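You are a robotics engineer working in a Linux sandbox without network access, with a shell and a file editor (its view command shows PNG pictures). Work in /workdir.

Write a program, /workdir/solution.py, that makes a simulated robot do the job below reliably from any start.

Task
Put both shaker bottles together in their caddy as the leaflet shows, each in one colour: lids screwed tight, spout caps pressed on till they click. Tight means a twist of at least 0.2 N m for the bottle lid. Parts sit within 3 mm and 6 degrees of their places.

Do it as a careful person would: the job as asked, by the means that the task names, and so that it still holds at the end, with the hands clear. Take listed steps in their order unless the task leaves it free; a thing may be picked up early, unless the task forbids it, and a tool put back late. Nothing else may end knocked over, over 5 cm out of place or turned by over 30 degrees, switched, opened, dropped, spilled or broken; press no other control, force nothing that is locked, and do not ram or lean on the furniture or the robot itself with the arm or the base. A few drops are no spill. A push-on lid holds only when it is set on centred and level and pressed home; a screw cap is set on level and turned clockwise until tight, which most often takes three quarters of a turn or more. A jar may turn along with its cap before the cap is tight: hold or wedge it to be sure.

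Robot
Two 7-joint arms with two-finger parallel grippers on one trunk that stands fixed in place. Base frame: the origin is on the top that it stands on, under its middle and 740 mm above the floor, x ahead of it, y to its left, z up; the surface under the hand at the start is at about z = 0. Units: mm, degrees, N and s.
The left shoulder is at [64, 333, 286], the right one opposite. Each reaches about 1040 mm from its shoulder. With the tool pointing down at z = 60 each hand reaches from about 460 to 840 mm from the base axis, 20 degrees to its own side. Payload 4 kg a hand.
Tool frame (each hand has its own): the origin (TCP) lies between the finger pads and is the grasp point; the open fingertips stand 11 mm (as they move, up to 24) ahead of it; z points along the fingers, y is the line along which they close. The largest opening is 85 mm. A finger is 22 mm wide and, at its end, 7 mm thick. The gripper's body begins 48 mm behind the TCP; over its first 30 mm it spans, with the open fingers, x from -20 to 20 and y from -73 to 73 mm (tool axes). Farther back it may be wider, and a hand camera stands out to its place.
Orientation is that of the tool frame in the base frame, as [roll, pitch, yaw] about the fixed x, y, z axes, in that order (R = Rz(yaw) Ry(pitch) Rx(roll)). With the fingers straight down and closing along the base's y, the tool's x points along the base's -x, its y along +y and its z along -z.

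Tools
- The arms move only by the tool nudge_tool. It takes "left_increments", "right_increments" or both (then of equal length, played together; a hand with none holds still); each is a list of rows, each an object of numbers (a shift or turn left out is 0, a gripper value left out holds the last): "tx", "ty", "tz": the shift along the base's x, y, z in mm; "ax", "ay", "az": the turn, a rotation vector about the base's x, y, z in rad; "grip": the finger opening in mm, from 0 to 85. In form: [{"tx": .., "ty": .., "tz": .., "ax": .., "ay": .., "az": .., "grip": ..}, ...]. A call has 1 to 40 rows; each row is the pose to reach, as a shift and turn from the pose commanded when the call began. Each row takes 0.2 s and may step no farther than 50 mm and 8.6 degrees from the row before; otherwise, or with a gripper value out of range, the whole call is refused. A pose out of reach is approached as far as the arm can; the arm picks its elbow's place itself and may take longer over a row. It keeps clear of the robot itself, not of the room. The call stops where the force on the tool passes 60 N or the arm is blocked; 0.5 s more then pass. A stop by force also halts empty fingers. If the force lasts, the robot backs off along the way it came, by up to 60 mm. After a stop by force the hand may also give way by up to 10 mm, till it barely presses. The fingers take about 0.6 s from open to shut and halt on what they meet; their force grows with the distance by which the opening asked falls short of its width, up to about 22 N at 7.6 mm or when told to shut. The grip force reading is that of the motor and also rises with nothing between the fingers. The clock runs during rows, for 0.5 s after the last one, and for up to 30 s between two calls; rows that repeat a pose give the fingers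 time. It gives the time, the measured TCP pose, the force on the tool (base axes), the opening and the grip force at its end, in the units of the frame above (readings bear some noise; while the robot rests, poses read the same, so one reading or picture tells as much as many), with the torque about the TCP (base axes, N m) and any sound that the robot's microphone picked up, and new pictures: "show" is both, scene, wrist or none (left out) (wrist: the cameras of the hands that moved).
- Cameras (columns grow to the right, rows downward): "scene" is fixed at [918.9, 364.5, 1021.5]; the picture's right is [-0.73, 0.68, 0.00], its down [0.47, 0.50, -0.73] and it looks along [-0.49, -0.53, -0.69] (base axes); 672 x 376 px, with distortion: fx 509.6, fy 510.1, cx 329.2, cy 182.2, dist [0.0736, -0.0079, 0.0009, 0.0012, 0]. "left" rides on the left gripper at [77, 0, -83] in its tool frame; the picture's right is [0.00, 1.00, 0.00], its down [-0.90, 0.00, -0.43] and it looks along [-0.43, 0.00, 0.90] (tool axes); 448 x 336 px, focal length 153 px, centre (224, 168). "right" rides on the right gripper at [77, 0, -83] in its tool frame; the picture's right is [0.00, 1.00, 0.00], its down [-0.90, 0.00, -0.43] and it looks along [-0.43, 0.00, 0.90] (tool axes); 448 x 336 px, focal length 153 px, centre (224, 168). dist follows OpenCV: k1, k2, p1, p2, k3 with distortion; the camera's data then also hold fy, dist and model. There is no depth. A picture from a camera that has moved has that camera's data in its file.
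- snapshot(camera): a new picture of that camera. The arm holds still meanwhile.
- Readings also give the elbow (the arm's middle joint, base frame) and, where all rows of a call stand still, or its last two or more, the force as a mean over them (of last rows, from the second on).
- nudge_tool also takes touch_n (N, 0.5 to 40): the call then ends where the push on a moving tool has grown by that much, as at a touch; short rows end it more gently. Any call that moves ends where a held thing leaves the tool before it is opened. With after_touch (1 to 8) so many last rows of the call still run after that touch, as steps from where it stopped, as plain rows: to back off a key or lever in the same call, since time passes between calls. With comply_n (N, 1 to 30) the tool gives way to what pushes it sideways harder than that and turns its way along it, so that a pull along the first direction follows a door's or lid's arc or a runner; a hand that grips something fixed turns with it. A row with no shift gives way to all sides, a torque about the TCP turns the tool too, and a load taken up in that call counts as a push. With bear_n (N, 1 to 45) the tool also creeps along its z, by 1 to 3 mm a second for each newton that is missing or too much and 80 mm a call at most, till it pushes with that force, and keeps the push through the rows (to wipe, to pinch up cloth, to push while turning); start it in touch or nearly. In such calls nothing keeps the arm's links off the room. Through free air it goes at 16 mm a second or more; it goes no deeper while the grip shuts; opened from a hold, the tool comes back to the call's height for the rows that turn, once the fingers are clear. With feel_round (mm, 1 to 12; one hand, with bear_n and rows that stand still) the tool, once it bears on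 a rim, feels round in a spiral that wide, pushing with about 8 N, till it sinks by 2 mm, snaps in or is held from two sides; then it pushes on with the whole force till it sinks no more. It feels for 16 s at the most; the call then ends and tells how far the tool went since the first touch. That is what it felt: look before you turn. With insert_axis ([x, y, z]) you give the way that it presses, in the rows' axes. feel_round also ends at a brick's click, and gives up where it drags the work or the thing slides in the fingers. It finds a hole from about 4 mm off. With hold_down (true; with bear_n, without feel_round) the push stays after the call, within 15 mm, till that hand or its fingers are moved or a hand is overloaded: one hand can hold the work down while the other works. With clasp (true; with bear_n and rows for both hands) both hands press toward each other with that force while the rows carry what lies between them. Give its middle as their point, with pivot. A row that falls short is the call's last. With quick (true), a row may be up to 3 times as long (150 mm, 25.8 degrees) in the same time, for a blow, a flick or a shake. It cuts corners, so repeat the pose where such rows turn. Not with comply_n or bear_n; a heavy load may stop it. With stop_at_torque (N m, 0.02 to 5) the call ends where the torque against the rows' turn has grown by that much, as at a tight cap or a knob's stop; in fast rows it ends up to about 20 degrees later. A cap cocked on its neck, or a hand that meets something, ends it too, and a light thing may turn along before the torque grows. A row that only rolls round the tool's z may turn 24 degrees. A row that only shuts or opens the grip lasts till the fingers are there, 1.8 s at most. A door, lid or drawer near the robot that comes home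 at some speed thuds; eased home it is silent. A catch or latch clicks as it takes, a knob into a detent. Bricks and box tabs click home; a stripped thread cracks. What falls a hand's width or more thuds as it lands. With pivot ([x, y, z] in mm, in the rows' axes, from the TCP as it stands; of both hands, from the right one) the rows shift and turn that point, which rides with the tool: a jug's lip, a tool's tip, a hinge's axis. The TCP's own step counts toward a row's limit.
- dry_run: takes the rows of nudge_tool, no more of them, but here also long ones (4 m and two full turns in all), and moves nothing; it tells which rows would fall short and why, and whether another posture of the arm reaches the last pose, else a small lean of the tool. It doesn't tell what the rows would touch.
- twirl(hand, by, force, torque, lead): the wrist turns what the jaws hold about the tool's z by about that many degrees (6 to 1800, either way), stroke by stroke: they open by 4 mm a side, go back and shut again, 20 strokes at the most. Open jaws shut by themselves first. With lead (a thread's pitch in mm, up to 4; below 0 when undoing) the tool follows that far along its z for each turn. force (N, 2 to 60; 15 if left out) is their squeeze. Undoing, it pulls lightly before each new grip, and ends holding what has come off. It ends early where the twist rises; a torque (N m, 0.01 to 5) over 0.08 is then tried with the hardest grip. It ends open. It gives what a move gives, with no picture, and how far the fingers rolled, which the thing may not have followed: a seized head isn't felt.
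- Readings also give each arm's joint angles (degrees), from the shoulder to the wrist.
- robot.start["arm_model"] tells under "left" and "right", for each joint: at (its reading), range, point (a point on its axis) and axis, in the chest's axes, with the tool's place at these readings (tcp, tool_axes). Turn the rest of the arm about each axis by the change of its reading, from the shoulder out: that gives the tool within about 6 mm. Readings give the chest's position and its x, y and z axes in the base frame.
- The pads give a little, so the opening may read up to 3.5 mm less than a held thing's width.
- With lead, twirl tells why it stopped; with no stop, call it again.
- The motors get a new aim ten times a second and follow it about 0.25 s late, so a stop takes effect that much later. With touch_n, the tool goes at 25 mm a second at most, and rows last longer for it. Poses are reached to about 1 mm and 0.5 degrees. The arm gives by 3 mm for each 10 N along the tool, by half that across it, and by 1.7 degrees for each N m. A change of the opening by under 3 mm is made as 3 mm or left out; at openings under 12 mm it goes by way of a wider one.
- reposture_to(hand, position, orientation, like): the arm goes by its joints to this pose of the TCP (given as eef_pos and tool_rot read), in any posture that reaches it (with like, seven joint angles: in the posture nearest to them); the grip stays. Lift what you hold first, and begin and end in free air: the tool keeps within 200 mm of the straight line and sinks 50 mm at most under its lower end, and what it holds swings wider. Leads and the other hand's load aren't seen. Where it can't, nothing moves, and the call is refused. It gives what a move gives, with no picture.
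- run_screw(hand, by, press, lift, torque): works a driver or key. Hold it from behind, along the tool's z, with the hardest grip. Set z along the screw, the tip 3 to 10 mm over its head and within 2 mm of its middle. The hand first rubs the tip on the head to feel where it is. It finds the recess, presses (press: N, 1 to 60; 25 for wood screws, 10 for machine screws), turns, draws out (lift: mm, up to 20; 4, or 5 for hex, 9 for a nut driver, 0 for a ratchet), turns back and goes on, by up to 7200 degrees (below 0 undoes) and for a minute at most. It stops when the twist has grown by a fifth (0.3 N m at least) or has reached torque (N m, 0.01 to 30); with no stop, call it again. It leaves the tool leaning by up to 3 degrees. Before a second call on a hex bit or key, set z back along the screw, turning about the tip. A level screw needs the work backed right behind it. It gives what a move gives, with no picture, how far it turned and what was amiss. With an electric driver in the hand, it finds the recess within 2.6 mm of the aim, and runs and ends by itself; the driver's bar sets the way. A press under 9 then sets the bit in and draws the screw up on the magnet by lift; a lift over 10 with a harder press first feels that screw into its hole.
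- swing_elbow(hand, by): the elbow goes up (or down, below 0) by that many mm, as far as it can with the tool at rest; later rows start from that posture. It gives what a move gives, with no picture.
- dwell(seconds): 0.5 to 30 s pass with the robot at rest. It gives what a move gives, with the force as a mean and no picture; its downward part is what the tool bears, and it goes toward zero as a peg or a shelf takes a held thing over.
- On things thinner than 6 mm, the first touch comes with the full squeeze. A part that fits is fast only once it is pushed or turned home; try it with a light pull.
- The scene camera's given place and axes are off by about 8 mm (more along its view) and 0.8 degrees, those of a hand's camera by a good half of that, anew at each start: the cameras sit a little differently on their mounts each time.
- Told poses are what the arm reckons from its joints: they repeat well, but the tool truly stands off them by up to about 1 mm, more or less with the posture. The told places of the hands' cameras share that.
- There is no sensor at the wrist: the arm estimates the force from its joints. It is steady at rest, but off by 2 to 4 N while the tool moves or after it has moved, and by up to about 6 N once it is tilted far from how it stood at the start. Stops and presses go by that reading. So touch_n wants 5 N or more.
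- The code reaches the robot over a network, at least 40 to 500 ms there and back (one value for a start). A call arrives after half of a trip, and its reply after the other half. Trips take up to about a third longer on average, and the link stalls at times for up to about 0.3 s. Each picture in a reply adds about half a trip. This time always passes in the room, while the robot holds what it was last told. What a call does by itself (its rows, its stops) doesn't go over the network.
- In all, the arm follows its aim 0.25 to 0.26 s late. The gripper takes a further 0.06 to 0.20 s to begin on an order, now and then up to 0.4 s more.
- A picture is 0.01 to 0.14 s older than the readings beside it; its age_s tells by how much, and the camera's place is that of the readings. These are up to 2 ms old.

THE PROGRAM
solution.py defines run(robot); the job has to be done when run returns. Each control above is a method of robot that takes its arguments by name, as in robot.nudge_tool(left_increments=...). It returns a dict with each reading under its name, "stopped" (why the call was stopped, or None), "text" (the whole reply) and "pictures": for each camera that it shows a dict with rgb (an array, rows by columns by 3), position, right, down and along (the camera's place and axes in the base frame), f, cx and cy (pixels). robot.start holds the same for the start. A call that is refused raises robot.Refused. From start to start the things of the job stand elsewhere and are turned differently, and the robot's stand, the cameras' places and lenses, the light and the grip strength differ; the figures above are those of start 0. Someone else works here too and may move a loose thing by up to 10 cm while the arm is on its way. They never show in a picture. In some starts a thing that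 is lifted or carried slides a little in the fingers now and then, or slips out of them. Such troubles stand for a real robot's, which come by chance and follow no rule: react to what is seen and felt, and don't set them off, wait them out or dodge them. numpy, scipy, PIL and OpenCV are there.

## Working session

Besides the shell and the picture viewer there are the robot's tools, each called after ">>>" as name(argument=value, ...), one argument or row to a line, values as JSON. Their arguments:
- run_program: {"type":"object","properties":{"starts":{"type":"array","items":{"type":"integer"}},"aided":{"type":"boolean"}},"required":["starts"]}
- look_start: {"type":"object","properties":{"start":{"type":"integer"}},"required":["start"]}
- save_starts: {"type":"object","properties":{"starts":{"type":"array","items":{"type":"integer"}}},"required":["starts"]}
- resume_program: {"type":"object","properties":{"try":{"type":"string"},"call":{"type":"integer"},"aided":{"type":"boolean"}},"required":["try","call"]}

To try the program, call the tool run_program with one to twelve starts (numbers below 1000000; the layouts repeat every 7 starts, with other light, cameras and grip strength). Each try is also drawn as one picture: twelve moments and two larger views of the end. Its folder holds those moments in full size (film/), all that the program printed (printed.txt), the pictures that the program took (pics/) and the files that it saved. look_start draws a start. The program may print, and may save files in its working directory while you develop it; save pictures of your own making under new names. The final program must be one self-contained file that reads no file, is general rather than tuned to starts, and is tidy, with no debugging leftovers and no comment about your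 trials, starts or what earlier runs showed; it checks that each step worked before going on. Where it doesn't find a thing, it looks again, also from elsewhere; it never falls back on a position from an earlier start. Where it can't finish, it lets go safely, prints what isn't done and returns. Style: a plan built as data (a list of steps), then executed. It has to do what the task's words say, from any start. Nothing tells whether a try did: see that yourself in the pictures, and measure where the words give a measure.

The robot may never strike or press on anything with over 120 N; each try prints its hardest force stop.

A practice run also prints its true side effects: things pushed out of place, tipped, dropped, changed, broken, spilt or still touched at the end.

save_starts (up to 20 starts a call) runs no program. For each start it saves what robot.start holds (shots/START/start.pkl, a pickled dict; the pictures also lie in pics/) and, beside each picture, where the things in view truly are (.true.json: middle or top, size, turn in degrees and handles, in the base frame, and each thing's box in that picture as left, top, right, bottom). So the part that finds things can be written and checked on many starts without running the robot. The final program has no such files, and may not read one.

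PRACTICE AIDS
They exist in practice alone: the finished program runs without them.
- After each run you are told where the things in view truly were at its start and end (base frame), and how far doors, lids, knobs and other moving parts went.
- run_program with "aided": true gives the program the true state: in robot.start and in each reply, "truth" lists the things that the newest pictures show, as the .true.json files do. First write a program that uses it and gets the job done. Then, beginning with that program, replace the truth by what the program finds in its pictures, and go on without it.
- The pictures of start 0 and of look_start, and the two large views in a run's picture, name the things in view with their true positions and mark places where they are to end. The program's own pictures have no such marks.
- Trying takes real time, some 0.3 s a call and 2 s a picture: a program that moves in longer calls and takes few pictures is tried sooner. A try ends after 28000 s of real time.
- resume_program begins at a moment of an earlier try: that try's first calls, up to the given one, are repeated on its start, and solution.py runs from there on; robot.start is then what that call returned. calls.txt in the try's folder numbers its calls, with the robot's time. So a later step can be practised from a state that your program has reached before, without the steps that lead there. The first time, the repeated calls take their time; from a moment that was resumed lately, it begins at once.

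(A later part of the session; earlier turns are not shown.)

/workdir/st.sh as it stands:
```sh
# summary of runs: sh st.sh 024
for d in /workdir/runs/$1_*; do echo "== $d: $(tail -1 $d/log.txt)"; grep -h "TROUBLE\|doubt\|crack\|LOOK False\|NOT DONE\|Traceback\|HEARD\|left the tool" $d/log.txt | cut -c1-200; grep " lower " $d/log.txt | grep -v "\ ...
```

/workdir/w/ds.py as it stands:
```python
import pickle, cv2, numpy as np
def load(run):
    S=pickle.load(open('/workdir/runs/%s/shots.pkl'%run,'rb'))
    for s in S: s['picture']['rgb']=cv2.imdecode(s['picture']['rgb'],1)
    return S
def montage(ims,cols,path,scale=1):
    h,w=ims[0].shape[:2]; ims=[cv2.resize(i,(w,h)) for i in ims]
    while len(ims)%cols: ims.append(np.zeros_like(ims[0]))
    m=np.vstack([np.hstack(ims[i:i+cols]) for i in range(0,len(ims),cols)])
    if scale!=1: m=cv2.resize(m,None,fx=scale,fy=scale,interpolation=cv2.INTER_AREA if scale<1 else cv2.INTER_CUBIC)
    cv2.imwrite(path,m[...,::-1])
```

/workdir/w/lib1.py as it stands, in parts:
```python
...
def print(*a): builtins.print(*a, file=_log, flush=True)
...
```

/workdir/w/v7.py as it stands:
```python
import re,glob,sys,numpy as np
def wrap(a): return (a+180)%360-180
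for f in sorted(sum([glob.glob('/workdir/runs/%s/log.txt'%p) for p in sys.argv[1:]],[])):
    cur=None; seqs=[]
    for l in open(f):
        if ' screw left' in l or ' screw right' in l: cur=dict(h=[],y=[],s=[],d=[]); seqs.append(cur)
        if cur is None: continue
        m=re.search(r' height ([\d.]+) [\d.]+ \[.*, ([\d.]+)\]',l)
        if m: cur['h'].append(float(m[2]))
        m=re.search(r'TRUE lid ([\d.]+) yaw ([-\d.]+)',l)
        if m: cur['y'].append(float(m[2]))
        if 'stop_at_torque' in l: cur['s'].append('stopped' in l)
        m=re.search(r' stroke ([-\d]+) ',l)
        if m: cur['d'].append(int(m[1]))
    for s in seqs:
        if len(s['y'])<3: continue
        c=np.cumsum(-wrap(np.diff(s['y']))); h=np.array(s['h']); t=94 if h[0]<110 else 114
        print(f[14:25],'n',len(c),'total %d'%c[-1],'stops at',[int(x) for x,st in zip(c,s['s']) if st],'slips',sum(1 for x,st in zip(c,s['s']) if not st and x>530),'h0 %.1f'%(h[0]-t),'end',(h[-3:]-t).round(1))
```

```bash
cd /workdir; cat src/e_skills.py
```

```text
# ---------------------------------------------------------------- picking and placing

TILTS = (0, 8, -8, 15, -15, 22, -22, 30)
YAWS = range(-180, 180, 15)
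VIEW_HEIGHT, HOLD_RISE = 65.0, 80.0


def grasp_place(part, foot, axes):
    """Where the TCP goes to hold the upright part with its foot here."""
    above, inset = {"bottle": (part.height - 44, 20), "ball": (6, 6), "grid": (12, 6)}.get(part.kind, (2.5, 6))
    ahead = axes[:, 2]
    tips = foot + (above + 11 * np.linalg.norm(ahead[:2])) * UP + inset * ahead * [1, 1, 0]
    return tips - reach_of_tips(part.width) * ahead


def fallen_grasp_place(part, height, axes):
    """Where the TCP goes to hold a fallen part at this height along its axis."""
    ahead = axes[:, 2]
    tips = part.foot + height * part.axis + 10 * ahead
    tips[2] = max(tips[2], TRAY_FLOOR + 3 + 11 * np.linalg.norm(ahead[:2]))
    return tips - reach_of_tips(part.width) * ahead


def upright_tilt(axis):
    """The tilt of the tool at which a part stands upright that has this axis in the fingers."""
    return np.degrees(np.arctan2(-axis[0], -axis[2]))


def stances(hand, place_for, tilt, openings, rise, without, yaws=YAWS):
    """The usable ways to stand at a spot with this tilt: (cost, roll, posture, opening)."""
    found, cell, least = [], hand.cell, 0.5 if hand.load else 2.5
    rooms = [hand.room(opening, cell.rest(cell.other(hand)), without) for opening in openings]
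    for yaw in yaws:
        axes = attitude(yaw, tilt)
        low = hand.arm.inverse(place_for(axes), axes)
        if low.slack() < least or (high := low.shifted(rise * UP)).slack() < least:
            continue
        roll, slack = wrap(yaw - hand.arm.outward(low.place)), min(low.slack(), high.slack())
        column = low, replace(low, place=low.place + 20 * UP)
        for opening, room in zip(openings, rooms):
            near, far = min(map(room, column)), room(high)
            if near > least / 2 and far > 6 + least:
                cost = abs(roll) / 12 + 1.5 * max(8 - slack, 0) + 2 * max(5 - near, 0) + max(15 - far, 0)
                found.append((cost + (openings[0] - opening) / 2 + cell.variation(), roll, low, opening))
    return found


def seat_stances(hand, part, place_for, tilt):
    world = hand.cell.world
    return stances(hand, place_for, tilt, (part.width + 10,), ENTRY_DEPTH[part.kind] + VIEW_HEIGHT,
                   [part, world.support(part), *world.stack(part.colour)])


def openings_for(part):
    return min(part.width + 22, 85), part.width + 10


def grasps(cell, part):
    """Ways to take an upright part that also serve at its seat: (cost, hand, posture, opening)."""
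    least = np.inf
    for higher, tilt, hand in product((0, 7), TILTS, cell.hands):
        foot, seat = part.foot + higher * UP, cell.world.seat(part) + higher * UP
        puts = 6 * higher + abs(tilt) < least and seat_stances(hand, part, partial(grasp_place, part, seat), tilt)
        picks = puts and stances(hand, partial(grasp_place, part, foot), tilt, openings_for(part), 110, [part])
        for cost, roll, posture, opening in picks or ():
            cost += 6 * higher + abs(tilt) + min(put[0] + abs(roll - put[1]) / 6 for put in puts)
            least = min(least, cost)
            yield cost, hand, posture, opening


def righting_grasps(cell, part):
    """Ways to take a fallen part across its axis so that the wrist can turn it upright."""
    yaws = bearing(part.axis) + np.array([0, 180]) if abs(part.axis[2]) < 0.97 else YAWS
    heights = {"bottle": (part.height - 32, part.height / 2, 22), "grid": (2,)}.get(part.kind, (8,))
    for height, tilt, hand in product(heights, range(-64, 45, 9), cell.hands):
        place_for = partial(fallen_grasp_place, part, height)
        for cost, _, posture, opening in stances(hand, place_for, tilt, openings_for(part), 90, [], yaws):
            cost += abs(tilt) / 4 + abs(upright_tilt(part.axis @ posture.axes) + 15) + heights[0] - height
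            yield cost, hand, posture, opening


def cheapest(ways, aim):
    """The way that costs least, without its cost."""
    if not ways:
        raise Trouble(f"no way to {aim}")
    return min(ways, key=lambda way: way[0])[1:]


def stays(cell, hand, thing, within):
    """Look at the thing, and for it if it has gone; tells whether it is about where it was thought to be."""
    before = np.array([thing.foot, thing.top])
    if cell.eyes.look(hand, thing, cell.eyes.view(hand)):
        return np.linalg.norm([thing.foot, thing.top] - before, axis=1).max() < within
    if thing.fitted or not cell.eyes.search(thing):
        raise Trouble(f"the {thing} is not to be seen")
    return False


def fetch(cell, part):
    """Take the part; returns the hand that holds it."""
    for _ in range(6):
        ways = list((grasps if part.upright else righting_grasps)(cell, part))
        part.disturbed |= not ways
        hand, pick, opening = cheapest(ways, f"take the {part}")
        tips = pick.place[2] - reach_of_tips(opening) - 11 * abs(pick.axes[2, 0])
        offset, clear = pick.place - part.foot, (max(item[-1] for item in part.blocks()) + 8 - tips) * UP
        cell.use(hand).grip(opening)
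        hand.travel(pick.shifted(clear + 55 * UP))
        if not stays(cell, hand, part, 8):
            continue
        hand.move(part.foot + offset + clear, pick.axes, step=12)
        if not stays(cell, hand, part, 4):
            continue
        hand.move(part.foot + offset + clear, pick.axes, within=0.8)
        if hand.feel(part.foot + offset - hand.place, force=6) > 2 or abs(hand.grip(0) - part.width + 1) > 3.5:
            part.disturbed = True
            hand.grip(opening)
            hand.rise(clear[2] + 20)
            raise Trouble(f"the fingers did not get hold of the {part}")
        hand.load = part, (part.foot - hand.place) @ hand.axes * [1, 0, 1], unit(part.axis @ hand.axes * [1, 0, 1])
        return hand
    raise Trouble(f"the {part} does not stay where it was seen")


def resting_tilts(part, axis):
    """The tool's tilts at which to set the part down, the best first; one that would topple is laid flat."""
    upright = upright_tilt(axis)
    tilts = list(dict.fromkeys(np.clip(upright, [-85, -75, -66, -55, -40, -20], [50, 42, 35, 28, 20, 10])))
    if lean := {"bottle": 16, "cap": 35}.get(part.kind):
        return [tilt for tilt in tilts if abs(tilt - upright) < lean] + [upright - np.copysign(90, upright)]
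    return tilts


def resting_place(cell, hand):
    """A free spot for the held part, and the posture that has it just over that spot."""
    part, foot, axis = hand.load
    points = np.vstack(part.pieces) @ frame_of(axis).T + foot

    def place_for(spot, axes):
        return spot - np.r_[(axes @ points.mean(axis=0))[:2], (points @ axes[2]).min() - 4]

    yaws = yaw_and_tilt(hand.axes)[0] + np.arange(0, 360, 30)
    for tilt, spot in product(resting_tilts(part, axis), cell.world.free_spots(part)):
        if found := stances(hand, partial(place_for, spot), tilt, (part.width + 12,), 60, [part], yaws):
            return spot, cheapest(found, f"set the {part} down")[1]
    raise Trouble(f"no room to set the {part} down")


def set_down(cell, hand):
    part, (spot, put) = hand.load[0], resting_place(cell, hand)
    cell.use(hand).travel(put.shifted(40 * UP))
    hand.feel(-50 * UP, force=5)
    hand.release(12)
    part.foot, part.frame, part.disturbed = spot, np.eye(3), True
    hand.rise(60, step=10)


def stand_back(hand, place, axes, distances):
    """Go to the place, but as far back from it as there is room, which brings the camera over it."""
    room, back = hand.room(hand.opening), -heading(yaw_and_tilt(axes)[0])
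    goals = [hand.arm.inverse(place + distance * back, axes) for distance in distances]
    hand.travel(next((goal for goal in goals if goal.slack() > 2 and room(goal) > 8), goals[-1]))


def lower(cell, hand, yaw):
    """Lower the held part onto its seat, trying round about if it lands on the rim."""
    part, foot, axis = hand.load
    axes, depth = attitude(yaw, upright_tilt(axis)), ENTRY_DEPTH[part.kind]
    aim = cell.world.seat(part) - axes @ foot
    hand.move(np.r_[aim[:2], hand.place[2]], axes)
    offsets = [size * heading(angle + 30 * size) for size in (1.3, 2.6) for angle in range(0, 360, 60)]
    for place in aim + np.array([np.zeros(3), *offsets]):
        hand.move(place + (depth + 7) * UP, axes, step=15, within=0.6)
        short = hand.feel(place - 4 * UP - hand.place) - 4
        note("lower", part, place - aim, "short", round(short, 1))
        if short < max(min(depth / 2, 9), 3.5):
            return
        hand.rise(5)
    raise Trouble(f"the {part} does not go into its place")


def insert(cell, hand):
    """Carry the held part to its seat, let it go there and see that it sits."""
    world, part = cell.world, hand.load[0]
    cell.heard = ""
    for _ in range(4):
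        seat, (_, foot, axis) = world.seat(part), hand.load
        now = wrap(yaw_and_tilt(hand.axes)[0] - hand.arm.outward(hand.place))
        puts = seat_stances(hand, part, lambda axes: seat - axes @ foot, upright_tilt(axis))
        put, = cheapest([(cost + abs(roll - now) / 6, put) for cost, roll, put, _ in puts], f"place the {part}")
        cell.use(hand)
        stand_back(hand, put.place + (ENTRY_DEPTH[part.kind] + VIEW_HEIGHT) * UP, put.axes, (30, 15, 0))
        if stays(cell, hand, world.support(part), 8) and np.linalg.norm(world.seat(part) - seat) < 8:
            break
    else:
        raise Trouble(f"the {world.support(part)} does not stay where it was seen")
    lower(cell, hand, yaw_and_tilt(put.axes)[0])
    hand.release(6 if part.kind in ("ball", "grid") else 12)
    world.set_in(part)
    hand.rise(85 if part.kind == "bottle" else 55)
    hand.grip(85)
    check_seated(cell, hand, part)


def check_seated(cell, hand, part):
    """Look at the part in its seat, if need be from above; if it does not show, make sure that it lies nowhere else."""
    stand_back(hand, hand.place, hand.axes, (60, 40, 20, 0))
    views = chain([cell.eyes.view(hand)], cell.eyes.views_of(hand, part.middle))
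    if not any(cell.eyes.look(hand, part, view) for view in views):
        part.fitted = False
        if cell.eyes.search(part):
            raise Trouble(f"the {part} is not in its place")
        cell.world.set_in(part)


def install(cell, part):
    """Fetch a part and set it into its place; one that has fallen over is first stood up."""
    for _ in range(5):
        if part.fitted:
            return
        if part.disturbed and not cell.eyes.search(part):
            raise Trouble(f"the {part} is not to be seen")
        hand = fetch(cell, part)
        (insert if part.upright else set_down)(cell, hand)
    raise Trouble(f"the {part} does not stand up")


# ---------------------------------------------------------------- screwing and pressing

def turning_ways(hand, lid, room):
    """The ways to swing the seated lid to and fro: (distance, merit, spheres, yaw, tilt, posture above)."""
    opening, foot = lid.width + 12, hand.cell.world.seat(lid) - LID_TRAVEL * UP
    for tilt in (0, 8, -8, 15, -15, 22, -22, 29, -29):
        ring = []
        for yaw in range(0, 360, 10):
            low = hand.arm.inverse(grasp_place(lid, foot, attitude(yaw, tilt)), attitude(yaw, tilt))
            ring.append((low, room(low.hand(opening)) if low.slack() > 2 else 0))
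        for index in range(36):
            sweep, distances = zip(*[ring[(index + step) % 36] for step in range(-2, 3)])
            if min(distances) < 4 or np.ptp([posture.joints[6] for posture in sweep]) > 150:
                continue
            above = sweep[-1].shifted(60 * UP)
            slack = min(posture.slack() for posture in (*sweep, above))
            if slack > 2:
                body = [np.vstack(spheres) for spheres in zip(*[(item.hand(opening), item.links()) for item in sweep[::2]])]
                stretch = max(50 - min(posture.joints[3] for posture in sweep), 0)
                yield min(distances), min(slack, 9) / 3 - abs(tilt) / 5 - stretch / 3, body, 10 * index, tilt, above


def holding_ways(hand, bottle, room):
    """The ways to hold the bottle from the side: (distance, merit, spheres, posture)."""
    stack = np.array([block(bottle.foot, bottle.top[2] + 16, bottle.radius + 1)])
    for yaw, tilt, drop, swivel in product(range(0, 360, 10), (-85, -78, -70, 58), (48, 40), range(-60, 61, 30)):
        axes = attitude(yaw, tilt)
        posture = hand.arm.inverse(bottle.top - drop * UP - 8 * axes[:, 2], axes, swivel)
        if posture.slack() < 4 or (above := posture.shifted(HOLD_RISE * UP)).slack() < 4:
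            continue
        distance = min(room(np.vstack([item.hand(bottle.width + 22), item.links()[:9]])) for item in (posture, above))
        if distance > 4 and clearance(posture.hand(bottle.width + 22), stack) > 4:
            merit = min(posture.slack(), above.slack(), 15) / 3 - abs(swivel) / 30
            yield distance, merit - hand.cell.variation(), (posture.hand(bottle.width), posture.links()), posture


def choose_screwing(cell, bottle, lid):
    """The hand that holds the bottle, its posture, and the other hand's yaw, tilt and posture above the lid."""
    room, pairs = cell.world.room(cell.world.stack(bottle.colour)), []
    for holder in cell.hands:
        turns = list(turning_ways(cell.other(holder), lid, room))
        for hold, turning in product(holding_ways(holder, bottle, room) if turns else (), turns):
            near = np.array([hold[0], turning[0], apart(hold[2], turning[2]), (gap(hold[2][1], turning[2][1]) - 30) / 2])
            if near.min() > 4:
                pairs.append((hold[1] + turning[1] - (120 / near).sum(), holder, hold[3], *turning[3:]))
    for _, holder, hold, yaw, tilt, above in sorted(pairs, key=lambda pair: -pair[0])[:40]:
        turner = cell.other(holder)
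        if (route(cell.rest(turner), above, turner.room(lid.width + 12, hold), 40) and
                route(cell.rest(holder), hold.shifted(HOLD_RISE * UP), holder.room(bottle.width + 22, cell.rest(turner)), 40)):
            return holder, hold, yaw, tilt, above
    raise Trouble(f"no room for two hands at the {bottle}")


def turn_tight(cell, holder, lid, yaw, tilt):
    """Turn the lid clockwise, stroke by stroke, until it is down and turns no further."""
    turner, tight, heights, resisted = cell.other(holder), cell.world.seat(lid)[2] - LID_TRAVEL, [], 0
    for stroke in range(30):
        if (height := cell.eyes.height(holder, lid)) is not None:
            heights.append(height)
            lid.foot[2] = np.clip(np.mean(heights[-2:]), tight, tight + LID_TRAVEL)
        # Weak fingers slip on the tight lid before the wrist feels it: then it has to be seen to sink no more.
        still = stroke > 18 and len(heights) > 5 and np.mean(heights[-6:-3]) - np.mean(heights[-3:]) < 0.5
        if lid.foot[2] < tight + 0.6 * LID_TRAVEL and (resisted > 1 or still):
            return True
        sweep = [(grasp_place(lid, lid.foot, axes), axes) for axes in (attitude(yaw - angle, tilt) for angle in range(-20, 21, 5))]
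        turner.move(*sweep[0], within=0.8)
        if abs(turner.grip(0) - lid.width + 1) > 4:
            raise Trouble(f"the fingers did not get hold of the {lid}")
        resisted += bool(turner.play(sweep[1:], stop_at_torque=0.75))
        done = wrap(yaw + 20 - yaw_and_tilt(turner.axes)[0])
        note("stroke", round(done), turner.reading("wrist_torque"), holder.reading("wrist_torque"), turner.reading("contact_force"))
        turner.grip(lid.width + 12)
        turner.play(turner.line(*sweep[:max(round(done / 5), 1)][::-1], swing=8))
    return False


def screw(cell, lid):
    """Hold the bottle with one hand and turn the lid with the other until it is tight."""
    install(cell, lid)
    bottle = cell.world.support(lid)
    holder, hold, yaw, tilt, above = choose_screwing(cell, bottle, lid)
    note("screw", holder.side, yaw_and_tilt(hold.axes), hold.swivel, hold.place, "turner", yaw, tilt)
    turner, planned = cell.other(holder), bottle.foot.copy()
    cell.use(holder).grip(bottle.width + 22)
    holder.travel(hold.shifted(HOLD_RISE * UP))
    holder.move(hold.place + (bottle.foot - planned) + HOLD_RISE * UP, hold.axes, step=12, within=0.8)
    if holder.feel(-HOLD_RISE * UP, force=8, step=5) > 3 or abs(holder.grip(0) - bottle.width + 1) > 4:
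        raise Trouble(f"the fingers did not get hold of the {bottle}")
    turner.grip(lid.width + 12)
    turner.travel(above)
    if not stays(cell, turner, lid, 8):
        raise Trouble(f"the {lid} has moved")
    turner.move(grasp_place(lid, lid.foot, above.axes) + 25 * UP, above.axes, step=12, within=0.7)
    if turner.feel(-25 * UP) > 2:
        raise Trouble(f"the fingers do not get round the {lid}")
    tight = turn_tight(cell, holder, lid, yaw, tilt)
    turner.rise(25)
    turner.move(above.place, above.axes)
    holder.grip(bottle.width + 22)
    turner.park()
    holder.rise(HOLD_RISE, step=12)
    if not tight:
        lid.fitted = lid.foot[2] < cell.world.seat(lid)[2] - LID_TRAVEL / 3
        raise Trouble(f"the {lid} does not screw down")
    lid.foot[2] = cell.world.seat(lid)[2] - LID_TRAVEL


def press(cell, cap):
    """Press the cap on with the closed fingertips until it clicks."""
    def place_for(axes):
        edge = 9 * axes[:, 0] * -np.sign(round(axes[2, 0], 2))
        return cap.top - reach_of_tips(0) * axes[:, 2] - edge

    install(cell, cap)
    ways = [(cost + abs(tilt) + 8 * hand.parked, hand, posture) for hand, tilt in product(cell.hands, TILTS)
            for cost, _, posture, _ in stances(hand, place_for, tilt, (0,), 50, [cap])]
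    hand, posture = cheapest(ways, f"press the {cap}")
    cell.use(hand).travel(posture.shifted(50 * UP))
    hand.grip(0)
    hand.move(place_for(posture.axes) + 8 * UP, posture.axes, step=10, within=0.7)
    touched = hand.feel(-14 * UP) > 0.5
    for force in (20, 32, 45) if touched else ():
        hand.play([(hand.place, hand.axes)] * 8, bear_n=force)
        note("press", force, hand.place, hand.reading("contact_force"), cell.heard)
        if "snap" in cell.heard:
            break
    hand.rise(55)
    hand.grip(85)
    check_seated(cell, hand, cap)
    if "snap" not in cell.heard:
        raise Trouble(f"the {cap} has not clicked")


# ---------------------------------------------------------------- the job

def survey(cell):
    cell.eyes.survey()


def withdraw(cell):
    for hand in cell.hands:
        hand.park()


def let_go(cell):
    """Set down what is held, open the fingers and lift the hands clear, the upper one first."""
    for hand in sorted(cell.hands, key=lambda hand: -hand.place[2]):
        with suppress(Trouble, cell.robot.Refused):
            if hand.load:
                set_down(cell, hand)
            elif hand.room(hand.opening)(hand.posture) < 10:
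                hand.grip(hand.opening + 14)
                hand.rise(HOLD_RISE, step=10)
            hand.park()


# The leaflet's steps in their order; within a step either colour may go first.
PLAN = [
    ("find all parts", survey, None),
    ("stand the bottles in the caddy", install, "bottle"),
    ("put a mixing ball into each bottle", install, "ball"),
    ("set the strainer grids in", install, "grid"),
    ("screw the lids tight", screw, "lid"),
    ("press the spout caps on", press, "cap"),
    ("take the hands away", withdraw, None),
]


def carry_out(cell, skill, kind):
    """Do one step of the plan, starting afresh after a mishap; returns the parts for which it is not done."""
    pending = [[cell.world.parts[kind, colour]] for colour in BOTTLE_RADIUS] if kind else [[]]
    cell.failures = 0
    while pending and cell.failures < 6:
        try:
            checkpoint(cell, skill, pending[0])
            skill(cell, *pending[0])
            pending, cell.failures = pending[1:], 0
        except (Trouble, cell.robot.Refused) as trouble:
            print(f"Mishap: {trouble}")
            note("TROUBLE", trouble)
            let_go(cell)
            cell.failures += 1
            if cell.failures % 2 == 0:
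                pending.reverse()
    return pending


def run(robot):
    cell = Cell(robot)
    for index, (_, skill, kind) in enumerate(PLAN):
        if pending := carry_out(cell, skill, kind):
            parts = "".join(f" ({part})" for parts in pending for part in parts)
            print("Not done: " + "; ".join([PLAN[index][0] + parts, *(step[0] for step in PLAN[index + 1:])]))
            return
    print("Both shakers stand assembled in the caddy.")
```

```bash
cd /workdir; sh st.sh 030; cd w; python v7.py '030_*'
```

```text
== /workdir/runs/030_start46: 1262.8 #602 real time 1915 cpu 42
 255.9 #104 lower teal bottle [1.  0.8 0. ] short 0.6
== /workdir/runs/030_start49: 1056.9 #644 real time 1787 cpu 46
 953.5 #577 LOOK False yellow cap err [ 0.6 -1.3  0. ] tilt 0/0.0 
 977.0 #592 LOOK False yellow cap err [ 0.6 -1.3  1. ] tilt 0/0.0 
== /workdir/runs/030_start53: 1018.7 #596 real time 1637 cpu 43
== /workdir/runs/030_start55: 1087.0 #606 real time 1788 cpu 44
== /workdir/runs/030_start57: 1101.4 #638 real time 1730 cpu 47
 159.8 #72    . nud r 8 [179.3, -683.7, 150.4] [-75.  22.] F [0.1, -0.8, -2.0] w 0.0 q [-70  35   3  93  -2  74  -1]  stopped in row 5 (right hand): the held thing left the tool; the commanded pose is
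 159.8 #72 TROUBLE the yellow bottle has slipped out of the fingers
1026.6 #591 LOOK False teal cap err [75.5 27.   0. ] tilt 0/0.0 
 174.4 #80 found yellow bottle 0.69 [ 179.7 -683.5    3.5] [ 0. -0.  1.]
1038.3 #597 found teal cap 0.77 [215.8  12.9   3.9] [0. 0. 1.]
== /workdir/runs/030_start58:  801.1 #429 real time 820 cpu 53
 161.7 #72    . nud r 8 [228.3, -28.7, 190.9] [60. 15.] F [0.5, -0.7, 0.4] w 0.0 q [ 59  24  -2 102   1  69  -2]  stopped in row 7 (right hand): the held thing left the tool; the commanded pose is now
 161.7 #72 TROUBLE the yellow bottle has slipped out of the fingers
 253.1 #121 TROUBLE the yellow bottle is not to be seen
 264.6 #128 doubt yellow bottle 0.0 0.81
 373.2 #192 TROUBLE the yellow bottle is not to be seen
 457.1 #239 TROUBLE the yellow bottle is not to be seen
 541.9 #286 TROUBLE the yellow bottle is not to be seen
 626.6 #333 TROUBLE the yellow bottle is not to be seen
 711.5 #380 TROUBLE the yellow bottle is not to be seen
 796.9 #427 TROUBLE the yellow bottle is not to be seen
 801.1 #429 NOT DONE
== /workdir/runs/030_start59: 1086.3 #608 real time 1822 cpu 42
 318.8 #162 found yellow grid 0.48 [249.6  59.1   4. ] [0. 0. 1.]
== /workdir/runs/030_start60: 1163.7 #622 real time 1816 cpu 43
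 373.8 #187 lower yellow grid [1.  0.8 0. ] short 13.3
 380.1 #191 lower yellow grid [-0.2  1.3  0. ] short 12.9
 389.4 #197 lower yellow grid [-1.2  0.5  0. ] short 0.5
 155.8 #62 found yellow bottle 0.6 [ 229.4 -677.     4. ] [0. 0. 1.]
== /workdir/runs/030_start61: 1095.5 #613 real time 1976 cpu 46
== /workdir/runs/030_start62: 1097.6 #711 real time 1867 cpu 47
 225.4 #129 TROUBLE the yellow bottle does not go into its place
 259.3 #148 doubt ball for the yellow bottle 0.0 1.0
 261.3 #150 doubt ball for the yellow bottle 0.0 1.0
 298.0 #173 doubt ball for the yellow bottle 0.0 1.0
 299.9 #175 doubt ball for the yellow bottle 0.0 1.0
 164.0 #79 lower yellow bottle [1.  0.8 0. ] short 14.3
 169.1 #83 lower yellow bottle [-0.2  1.3  0. ] short 14.2
 174.2 #87 lower yellow bottle [-1.2  0.5  0. ] short 14.3
 181.1 #93 lower yellow bottle [-1.  -0.8  0. ] short 14.2
 186.1 #97 lower yellow bottle [ 0.2 -1.3  0. ] short 14.2
 191.2 #101 lower yellow bottle [ 1.2 -0.5  0. ] short 13.9
 197.2 #106 lower yellow bottle [0.5 2.5 0. ] short 14.0
 202.3 #110 lower yellow bottle [-1.9  1.7  0. ] short 14.0
 207.3 #114 lower yellow bottle [-2.5 -0.8  0. ] short 14.0
 212.4 #118 lower yellow bottle [-0.5 -2.5  0. ] short 14.0
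 217.4 #122 lower yellow bottle [ 1.9 -1.7  0. ] short 14.0
 224.4 #128 lower yellow bottle [2.5 0.8 0. ] short 14.0
 324.6 #191 lower teal bottle [1.  0.8 0. ] short 0.2
 252.8 #144 found yellow bottle 0.7 [ 217.4 -653.9    3.7] [-0. -0.  1.]
 338.8 #202 found ball for the yellow bottle 0.6 [ 320.9 -712.4    4. ] [0. 0. 1.]
== /workdir/runs/030_start63: 1138.9 #622 real time 1769 cpu 46
 160.2 #66 found yellow bottle 0.61 [ 234.6 -657.7    4. ] [0. 0. 1.]
== /workdir/runs/030_start65:  539.5 #248 real time 531 cpu 84
  77.8 #32 TROUBLE the left camera shows nothing to go by
 168.2 #74 TROUBLE the left camera shows nothing to go by
 257.6 #116 TROUBLE the left camera shows nothing to go by
 348.9 #158 TROUBLE the left camera shows nothing to go by
 439.9 #201 TROUBLE the left camera shows nothing to go by
 531.0 #244 TROUBLE the left camera shows nothing to go by
 539.5 #248 NOT DONE
030_start46 n 15 total 543 stops at [541, 543] slips 0 h0 5.7 end [-0.8 -0.9 -0.3]
030_start46 n 15 total 545 stops at [541, 545] slips 0 h0 5.4 end [-0.6 -0.6 -0.6]
030_start49 n 21 total 580 stops at [] slips 8 h0 3.9 end [-2.3 -1.8 -1.7]
030_start49 n 16 total 541 stops at [540, 541] slips 1 h0 4.9 end [-1.2 -1.2 -1.2]
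030_start53 n 15 total 543 stops at [541, 543] slips 0 h0 6.6 end [-0.3 -0.4 -0.2]
030_start53 n 15 total 543 stops at [541, 543] slips 0 h0 5.8 end [ 0.1 -0.2 -0.1]
030_start55 n 16 total 541 stops at [540, 541] slips 1 h0 6.2 end [-0.   0.2 -0. ]
030_start55 n 15 total 544 stops at [541, 544] slips 0 h0 5.6 end [-0.3 -0.4 -0.5]
030_start57 n 16 total 543 stops at [542, 543] slips 1 h0 5.7 end [ 0.4  0.8 -0.3]
030_start57 n 15 total 544 stops at [541, 544] slips 0 h0 5.6 end [-0.1 -0.3 -0.4]
030_start59 n 15 total 553 stops at [552, 553] slips 0 h0 5.9 end [-0.1 -0.3  0. ]
030_start59 n 16 total 554 stops at [552, 554] slips 1 h0 5.4 end [-0.7 -0.1 -0.5]
030_start60 n 15 total 546 stops at [542, 546] slips 0 h0 5.3 end [-0.8 -1.1 -0.7]
030_start60 n 15 total 543 stops at [541, 543] slips 0 h0 5.3 end [-0.5 -0.6 -0.4]
030_start61 n 16 total 548 stops at [546, 548] slips 1 h0 6.0 end [-0.2 -0.2 -0.1]
030_start61 n 17 total 545 stops at [543, 545] slips 2 h0 5.1 end [-0.4 -0.2 -0.3]
030_start62 n 15 total 540 stops at [539, 540] slips 0 h0 5.9 end [-0.4 -0.9 -0.7]
030_start62 n 17 total 544 stops at [542, 544] slips 2 h0 5.6 end [-0.6 -0.6 -0.3]
030_start63 n 16 total 562 stops at [560, 562] slips 1 h0 6.0 end [ 0.  -0.  -0.2]
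030_start63 n 15 total 542 stops at [540, 542] slips 0 h0 6.0 end [-0.  -0.1  0. ]
```

```bash
cd /workdir; head -60 runs/030_start65/log.txt | cut -c1-260; ls runs/030_start65; cat w/pe.py; cat w/v5.py
```

```text
   0.0 #0 STEP 0 survey
   1.1 #1    . nud l 2 [459.6, -11.3, 359.0] [180.  -0.] F [0.2, 0.0, -0.2] w 85.2 q [ 27  33 -27  56  14  94 130]   
   2.3 #2    . nud l 2 [459.6, -11.3, 359.0] [180.  -0.] F [0.2, 0.0, -0.1] w 85.2 q [ 27  33 -27  56  14  94 130]   
   3.5 #3    . nud r 2 [62.7, -677.0, 343.9] [180.  -0.] F [-0.1, -0.4, -1.1] w 85.2 q [-80   5  11  95  -1  81 -89]   
   4.7 #4    . nud r 2 [62.7, -677.0, 343.8] [180.  -0.] F [-0.2, -0.5, -1.2] w 85.2 q [-80   5  11  95  -1  81 -89]   
  12.2 #5    . rep l 0 [440.3, 329.8, 339.7] [-0.  0.] F [1.2, -1.0, -1.3] w 85.2 q [ 3 10  4 90  0 81  1]   
  13.4 #6    . nud l 2 [439.6, 330.4, 340.7] [-0.  0.] F [1.2, -0.4, -1.5] w 85.2 q [ 3  9  4 90  0 81  1]   
  16.6 #7    . rep r 0 [334.7, -544.4, 339.4] [262.  -0.] F [-0.3, -0.2, -0.7] w 85.2 q [-32   5   7  95   0  80 -59]   
  19.7 #8    . rep r 0 [400.1, -248.2, 334.8] [-17.  -0.] F [-0.6, -0.1, -0.3] w 85.2 q [ 16   5   3  96   0  79 -30]   
  22.8 #9    . rep r 0 [208.3, -12.7, 330.5] [65.  0.] F [0.4, -1.0, -0.7] w 85.2 q [60  6 -6 96  1 78  0]   
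  24.0 #10    . nud r 2 [207.9, -12.7, 329.3] [65.  0.] F [-0.3, -0.3, -1.1] w 85.2 q [60  6 -6 96  1 78  0]   
  27.1 #12    . rep r 0 [355.5, -142.3, 329.1] [33. -0.] F [-0.2, 0.9, -0.4] w 85.2 q [32  6  0 96  0 78  0]   
  29.4 #13    . rep r 0 [410.3, -330.2, 330.0] [0. 0.] F [-0.5, 0.2, -0.4] w 85.2 q [ 0  6  1 96  0 78  1]   
  30.6 #14    . nud r 2 [410.2, -329.9, 330.0] [-0. -0.] F [-0.1, -0.2, -0.2] w 85.2 q [ 1  6  1 96  0 78  0]   
  30.6 #15 found bottle tray 0.5 [ 183.  -695.6    0. ] [0. 0. 1.]
  30.6 #15 found lid tray 0.49 [168.7 -73.3   0. ] [0. 0. 1.]
  37.4 #16    . rep r 0 [355.7, -518.5, 329.9] [-33.   0.] F [-1.0, 0.5, -1.1] w 85.2 q [-30   6   3  96   0  78   0]   
  40.0 #17    . rep r 0 [207.7, -647.7, 329.8] [-65.  -0.] F [0.4, -1.0, -0.3] w 85.2 q [-63   6   3  96   0  78   1]   
  41.2 #18    . nud r 2 [208.3, -647.0, 330.1] [-65.  -0.] F [0.3, -0.2, -0.3] w 85.2 q [-62   6   3  96   0  78   0]   
  41.2 #19 found bottle tray 0.51 [ 180.7 -704.5    0. ] [0. 0. 1.]
  41.2 #19 found lid tray 0.49 [168.7 -73.3   0. ] [0. 0. 1.]
  41.2 #19 found caddy 0.53 [ 212.2 -373.8    0. ] [0. 0. 1.]
  41.2 #19 found teal grid 0.8 [ 159.1 -647.3    4. ] [0. 0. 1.]
  41.2 #19 found yellow grid 0.79 [ 156.3 -740.9    4. ] [0. 0. 1.]
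  41.2 #19 found teal lid 0.75 [ 237.8 -758.2    4. ] [0. 0. 1.]
  41.2 #19 found yellow lid 0.63 [ 247.9 -670.4    4. ] [0. 0. 1.]
  41.2 #19 found teal cap 0.49 [  80.7 -740.1    4. ] [0. 0. 1.]
  41.2 #19 found teal bottle 0.49 [ 228.2 -109.9    4. ] [0. 0. 1.]
  41.2 #19 found yellow bottle 0.45 [228.  -22.4   4. ] [0. 0. 1.]
  41.2 #19 found yellow cap 0.41 [  93.8 -643.7    4. ] [0. 0. 1.]
  53.8 #20    . rep r 0 [93.1, -708.8, 340.0] [-85.   0.] F [0.3, 0.5, 0.3] w 85.2 q [-83  10   3  90  -1  81   1]   
  55.0 #21    . nud r 2 [93.7, -708.6, 340.1] [-85.  -0.] F [0.2, 0.2, 0.0] w 85.2 q [-83   9   3  90   0  80   0]   
  56.5 #22    . nud l 3 [438.8, 330.4, 365.5] [-0.  0.] F [2.1, 0.8, -2.3] w 85.2 q [ 3  9  4 86  0 85  1]   
  59.0 #23    . rep l 0 [385.2, 93.7, 278.1] [-68.   0.] F [1.1, 0.2, 1.1] w 85.2 q [34 15 -3 95  1 71 31]   
  61.7 #24    . rep l 0 [186.2, -55.7, 194.3] [225.   0.] F [1.3, 1.6, -0.3] w 85.2 q [ 72  20   0 104   0  56  63]   
  62.9 #25    . nud l 2 [186.6, -55.3, 170.2] [225.  -0.] F [0.6, 0.9, 2.4] w 85.2 q [ 72  22   0 106   0  52  63]   
  70.7 #27    . rep l 0 [144.6, -67.0, 169.9] [-15.  -0.] F [0.5, 0.9, 0.7] w 85.2 q [ 78  22   0 106   0  51 -62]   
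  71.9 #28    . nud l 2 [144.6, -67.1, 169.9] [-15.  -0.] F [0.7, 0.8, 0.4] w 85.2 q [ 79  22   1 106   0  52 -63]   
  76.6 #30    . rep l 0 [162.1, -49.1, 170.2] [-75.   0.] F [-0.9, -1.6, -1.0] w 85.2 q [ 74  21  -1 108   1  51  -1]   
  77.8 #31    . nud l 2 [162.1, -49.2, 170.2] [-75.   0.] F [-0.7, -1.6, -0.6] w 85.2 q [ 74  21  -1 108   1  51   0]   
  77.8 #32 TROUBLE the left camera shows nothing to go by
  81.1 #33    . rep l 0 [377.8, 87.8, 264.3] [-37.   0.] F [0.5, -0.2, -1.8] w 85.2 q [37 15  0 97  0 68  0]   
  83.8 #34    . rep l 0 [440.1, 330.3, 365.4] [-0. -0.] F [1.9, -1.2, -0.2] w 85.2 q [ 1  9  2 86 -1 85  1]   
  85.2 #35    . nud l 3 [440.1, 329.3, 339.7] [-0.  0.] F [1.4, 0.6, 1.5] w 85.2 q [ 1 10  1 90  0 81  0]   
  85.2 #35 STEP 0 survey
  86.5 #36    . nud l 2 [440.0, 329.2, 340.9] [-0.  0.] F [0.8, 0.5, 0.7] w 85.2 q [ 1 10  1 90  0 81  0]   
  87.7 #37    . nud l 2 [439.9, 329.2, 340.8] [-0.  0.] F [0.8, 0.5, 0.7] w 85.2 q [ 1 10  1 90  0 81  0]   
  88.9 #38    . nud r 2 [93.7, -708.7, 341.0] [-85.  -0.] F [0.0, 0.1, -0.6] w 85.2 q [-83   9   3  90   0  80   0]   
  90.1 #39    . nud r 2 [93.7, -708.7, 341.0] [-85.  -0.] F [-0.2, 0.2, -0.5] w 85.2 q [-83   9   3  90   0  80   0]   
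  91.1 #40    . nud l 1 [440.2, 330.8, 339.9] [ 0. -0.] F [1.4, -0.6, 0.9] w 85.2 q [ 1 10  2 90 -1 80  1]   
  92.3 #41    . nud l 2 [439.2, 329.7, 339.9] [ 0. -0.] F [1.3, 0.9, 0.9] w 85.2 q [ 1  9  1 90  0 80  0]   
  95.5 #42    . rep r 0 [364.1, -541.9, 337.4] [-35.  -0.] F [-0.8, 0.2, -0.7] w 85.2 q [-35   8   0  92   0  80   0]   
  98.7 #43    . rep r 0 [407.5, -235.9, 333.5] [15. -0.] F [-0.8, -1.2, -0.6] w 85.2 q [13  7 -2 94  1 79 -1]   
 101.8 #44    . rep r 0 [207.5, -12.3, 330.2] [65.  0.] F [0.8, 0.0, -0.3] w 85.2 q [59  6 -7 96  1 78 -1]   
 103.0 #45    . nud r 2 [207.4, -12.2, 330.1] [65.  0.] F [0.6, -0.2, -0.3] w 85.2 q [59  6 -7 96  1 78 -1]   
 106.0 #47    . rep r 0 [355.1, -141.7, 330.0] [32.  0.] F [-0.7, -0.4, -0.1] w 85.2 q [30  6 -3 96  0 78  0]   
 108.3 #48    . rep r 0 [409.8, -329.6, 329.8] [ 0. -0.] F [-0.5, -0.4, -0.5] w 85.2 q [ 3  6  4 96  0 78  1]   
 109.5 #49    . nud r 2 [410.5, -328.8, 329.9] [0. 0.] F [0.0, -0.3, -0.8] w 85.2 q [ 3  6  4 96  0 78  1]   
 109.5 #50 found lid tray 0.5 [169.2 -72.7   0. ] [0. 0. 1.]
 109.5 #50 found bottle tray 0.5 [ 182.8 -695.4    0. ] [0. 0. 1.]
calls.txt
film
film.png
log.txt
pics
printed.txt
shots.pkl
solution.py
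step00.bin
import sys, time
from ds import *
src=''.join(open('/workdir/src/%s.py'%n).read() for n in ('a_base','b_world','c_sight','c_eyes'))
exec(compile(src,'sol','exec'))
from scipy.optimize import least_squares
np.set_printoptions(precision=2, suppress=True, linewidth=190)
START=pickle.load(open('/workdir/shots/0/start.pkl','rb')); ARMS={k:Arm(START,k) for k in SIDES}
KIND={'shaker bottle': 'bottle', 'mixing ball': 'ball', 'strainer grid': 'grid', 'bottle lid': 'lid', 'spout cap': 'cap'}
def note(*a):
    if '-v' in sys.argv: print(*a)
def posture_of(s,k): h=s['hands'][k]; return replace(ARMS[k].forward(h['joints']),place=h['place'],axes=h['axes'])
def view_of(s,errors):
    sp=np.vstack([np.vstack([posture_of(s,k).hand(h['opening']),posture_of(s,k).links()[1:],ARMS[k].column()]) for k,h in s['hands'].items()])
    return View(s['picture'],errors[s['side']],posture_of(s,s['side']),sp)
def truth_things(s,view):
    out=[]
    for t in s['truth'] or []:
        if 'size' not in t: continue
        n=t['name']; c=np.array(t['centre'],float)
        if n=='bottle caddy': th=Caddy('caddy'); th.foot=c*[1,1,0]; th.frame=turn(UP,t['yaw'])
        elif 'tray' in n: th=Tray('lid tray' if 'lid' in n else 'bottle tray',np.array(t['size'][:2])/2); th.foot=c*[1,1,0]; th.frame=turn(UP,t['yaw'])
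        elif n in KIND:
            k=KIND[n]; col='teal' if t['size'][0] in (58,46,60) else 'yellow'
            if k=='cap':
                px=view.project(c[None]); col='teal' if sample(view.tones['teal'],px)[0]>sample(view.tones['yellow'],px)[0] else 'yellow'
            th=Part(k,col); th.foot=np.r_[c[:2], c[2]-th.height/2 if t['tilt']>1 else t['foot_top_z'][0]]; th.tilt=t['tilt'] if k!='ball' else 0
        else: continue
        out.append(th)
    for th in out:
        if th.kind=='bottle' and abs(th.foot[2]-10)<1.5:
            th.fitted=True
            for g in out:
                if g.kind=='grid' and np.linalg.norm(g.foot-th.top+14*UP)<5: g.fitted=True; th.hollows=[g.hollows[0]+(th.height-14)*UP]
        if th.kind=='ball': th.name+=str(id(th))
    return out
def cover_for(view,thing,things,robot=True):
    d=lambda t: np.linalg.norm(t.middle-view.eye)
    others=[t for t in things if t is not thing and isinstance(t,Part) and t.kind!='ball' and (d(t)<d(thing) or t.colour==thing.colour and thing.kind!='ball' or not isinstance(thing,Part))]
    return view.silhouette(others)|view.robot(400*robot)
def draw(view,edges_list,box=(0,0,448,336),z=3):
    x0,y0,x1,y1=box; im=cv2.resize(view.picture['rgb'][y0:y1,x0:x1],None,fx=z,fy=z,interpolation=cv2.INTER_CUBIC)
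    for e in edges_list:
        if e is None: continue
        for p in view.project(e.thing.placed(view.outline(e.thing,view.robot(0))[0])): cv2.circle(im,tuple(((p-[x0,y0]+.5)*z-.5).round().astype(int).tolist()),0,(255,0,255),-1)
        for p in e.pixels: cv2.circle(im,tuple(((p-[x0,y0]+.5)*z-.5).round().astype(int).tolist()),1,(255,0,0),-1)
    return im

class FakeCell:
    def __init__(s): s.world=World(ARMS)
def compare(world,T,what=None):
    out=[]
    for th in what or [world.caddy,*world.trays,*world.parts.values()]:
        if th.foot is None: out.append('%s MISSING'%th.name); continue
        c=[t for t in T if t.kind==th.kind and (t.name==th.name or th.kind=='ball')]
        if not c: continue
        t=min(c,key=lambda t:np.linalg.norm(t.foot-th.foot)); d=th.foot-t.foot
        out.append('%s%s %.1f,%.1f'%(th.kind[:3],(th.colour or ' ')[0],*d[:2])+(' y%.1f'%(wrap(th.yaw-t.yaw) if th.kind=='caddy' else wrap(2*(th.yaw-t.yaw))/2) if not th.colour else ''))
    return ' | '.join(out)
def eyes_at(s):
    """Eyes with the world as the program knew it at this shot"""
    c=FakeCell(); c.hands=[]; e=Eyes(c); e.errors={k:v.copy() for k,v in s['errors'].items()}; w=e.world
    for t in [w.caddy,*w.trays,*w.parts.values()]:
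        if t.name in s['world']:
            f,fr,t.fitted,t.disturbed=s['world'][t.name]; t.foot,t.frame=f.copy(),fr.copy()
    return e
"""survey replay with a subset of the far views"""
from pe import *
import glob, os
from multiprocessing import Pool
def one(run):
    S=load(run); far=[s for s in S if 'views_round' in s['tag'] and s['call']<22 and s['side']=='right'][:3]
    if len(far)<3 or not far[0]['truth']: return ''
    out=run[1:3]+'/'+run[9:]
    for use in ([0,1,2],[1,2]):
        c=FakeCell(); c.hands=[]; e=Eyes(c); w=e.world
        views=[view_of(far[i],e.errors) for i in use]
        T={}
        for s in S[:12]:
            for t in truth_things(s,view_of(s,e.errors)): T.setdefault(t.name,t)
        miss=[]
        for g in (w.trays,[w.caddy],[p for p in w.parts.values() if p.kind!='ball']): miss+=e.find(g,views)
        bad=[]
        for th in w.things():
            key=[t for t in T.values() if t.name==th.name]
            if key:
                d=th.foot-key[0].foot
                if np.linalg.norm(d[:2])>20 or abs(d[2])>2 or (not th.colour and abs(wrap(2*(th.yaw-key[0].yaw)))>16): bad.append('%s %s y%.0f'%(th,d.round(0),wrap(2*(th.yaw-key[0].yaw))/2))
        out+=' | %s miss %s bad %s'%(use,[str(m) for m in miss],bad)
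    return out
if __name__=='__main__':
    runs=[os.path.basename(d) for p in sys.argv[1:] for d in sorted(glob.glob('../runs/'+p))]
    for r in Pool(2).imap(one,runs): print(r,flush=True)
```

```bash
cd /workdir/w; cat ds.py; python - <<'E'
from pe import *
S=load('030_start65')
for s in S[:8]: print(s['side'],s['call'],s['tag'],s['picture']['rgb'].mean(axis=(0,1)))
ims=[s['picture']['rgb'] for s in S[:6]]
im=np.vstack([np.hstack(ims[:3]),np.hstack(ims[3:6])])
cv2.imwrite('a.png',im[...,::-1])
for t in S[1]['truth']+S[0]['truth']+S[2]['truth']:
    if 'size' in t: print(t['name'],t['centre'],t['size'],t['yaw'])
E
```

```text
import pickle, cv2, numpy as np
def load(run):
    S=pickle.load(open('/workdir/runs/%s/shots.pkl'%run,'rb'))
    for s in S: s['picture']['rgb']=cv2.imdecode(s['picture']['rgb'],1)
    return S
def montage(ims,cols,path,scale=1):
    h,w=ims[0].shape[:2]; ims=[cv2.resize(i,(w,h)) for i in ims]
    while len(ims)%cols: ims.append(np.zeros_like(ims[0]))
    m=np.vstack([np.hstack(ims[i:i+cols]) for i in range(0,len(ims),cols)])
    if scale!=1: m=cv2.resize(m,None,fx=scale,fy=scale,interpolation=cv2.INTER_AREA if scale<1 else cv2.INTER_CUBIC)
    cv2.imwrite(path,m[...,::-1])
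right 11 ['survey', 'survey', 'views_from'] [125.43 104.65  82.64]
right 15 ['survey', 'survey', 'views_from'] [153.36 135.75 116.55]
right 19 ['survey', 'survey', 'views_from'] [134.3  118.17 100.45]
left 26 ['survey', 'survey', 'views_from'] [130.71 109.14  87.09]
left 29 ['survey', 'survey', 'views_from'] [131.97 109.88  87.  ]
left 32 ['survey', 'survey', 'views_from'] [131.   109.3   85.75]
right 46 ['survey', 'survey', 'views_from'] [132.73 110.86  87.67]
right 50 ['survey', 'survey', 'views_from'] [137.15 121.24 103.85]
bottle caddy [205.0, -377.0, 17.0] [190.0, 90.0, 34.0] -94.0
shaker bottle [229.0, -118.0, 62.0] [58.0, 58.0, 116.0] -90.0
mixing ball [119.0, -118.0, 18.0] [28.0, 28.0, 28.0] -90.0
strainer grid [161.0, -660.0, 17.0] [46.0, 46.0, 25.0] -96.0
shaker bottle [229.0, -28.0, 52.0] [51.0, 51.0, 96.0] -90.0
strainer grid [151.0, -750.0, 17.0] [39.0, 39.0, 25.0] -96.0
bottle lid [235.0, -759.0, 22.0] [60.0, 60.0, 35.0] -96.0
spout cap [76.0, -741.0, 12.0] [30.0, 30.0, 16.0] -96.0
bottle lid [245.0, -670.0, 22.0] [53.0, 53.0, 35.0] -96.0
spout cap [86.0, -652.0, 12.0] [30.0, 30.0, 16.0] -96.0
shaker leaflet [479.0, -355.0, 133.0] [420.0, 193.0, 265.0] -85.0
bottle caddy [205.0, -377.0, 17.0] [190.0, 90.0, 34.0] -94.0
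shaker bottle [229.0, -118.0, 62.0] [58.0, 58.0, 116.0] -90.0
mixing ball [119.0, -118.0, 18.0] [28.0, 28.0, 28.0] -90.0
strainer grid [161.0, -660.0, 17.0] [46.0, 46.0, 25.0] -96.0
shaker bottle [229.0, -28.0, 52.0] [51.0, 51.0, 96.0] -90.0
mixing ball [119.0, -28.0, 18.0] [28.0, 28.0, 28.0] -90.0
strainer grid [151.0, -750.0, 17.0] [39.0, 39.0, 25.0] -96.0
bottle lid [235.0, -759.0, 22.0] [60.0, 60.0, 35.0] -96.0
spout cap [76.0, -741.0, 12.0] [30.0, 30.0, 16.0] -96.0
bottle lid [245.0, -670.0, 22.0] [53.0, 53.0, 35.0] -96.0
spout cap [86.0, -652.0, 12.0] [30.0, 30.0, 16.0] -96.0
bottle tray [179.0, -73.0, 8.0] [190.0, 240.0, 16.0] -90.0
bottle caddy [205.0, -377.0, 17.0] [190.0, 90.0, 34.0] -94.0
shaker bottle [229.0, -118.0, 62.0] [58.0, 58.0, 116.0] -90.0
mixing ball [119.0, -118.0, 18.0] [28.0, 28.0, 28.0] -90.0
strainer grid [161.0, -660.0, 17.0] [46.0, 46.0, 25.0] -96.0
shaker bottle [229.0, -28.0, 52.0] [51.0, 51.0, 96.0] -90.0
strainer grid [151.0, -750.0, 17.0] [39.0, 39.0, 25.0] -96.0
bottle lid [235.0, -759.0, 22.0] [60.0, 60.0, 35.0] -96.0
spout cap [76.0, -741.0, 12.0] [30.0, 30.0, 16.0] -96.0
bottle lid [245.0, -670.0, 22.0] [53.0, 53.0, 35.0] -96.0
spout cap [86.0, -652.0, 12.0] [30.0, 30.0, 16.0] -96.0
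bottle lid tray [166.0, -706.0, 8.0] [190.0, 270.0, 16.0] -96.0
```

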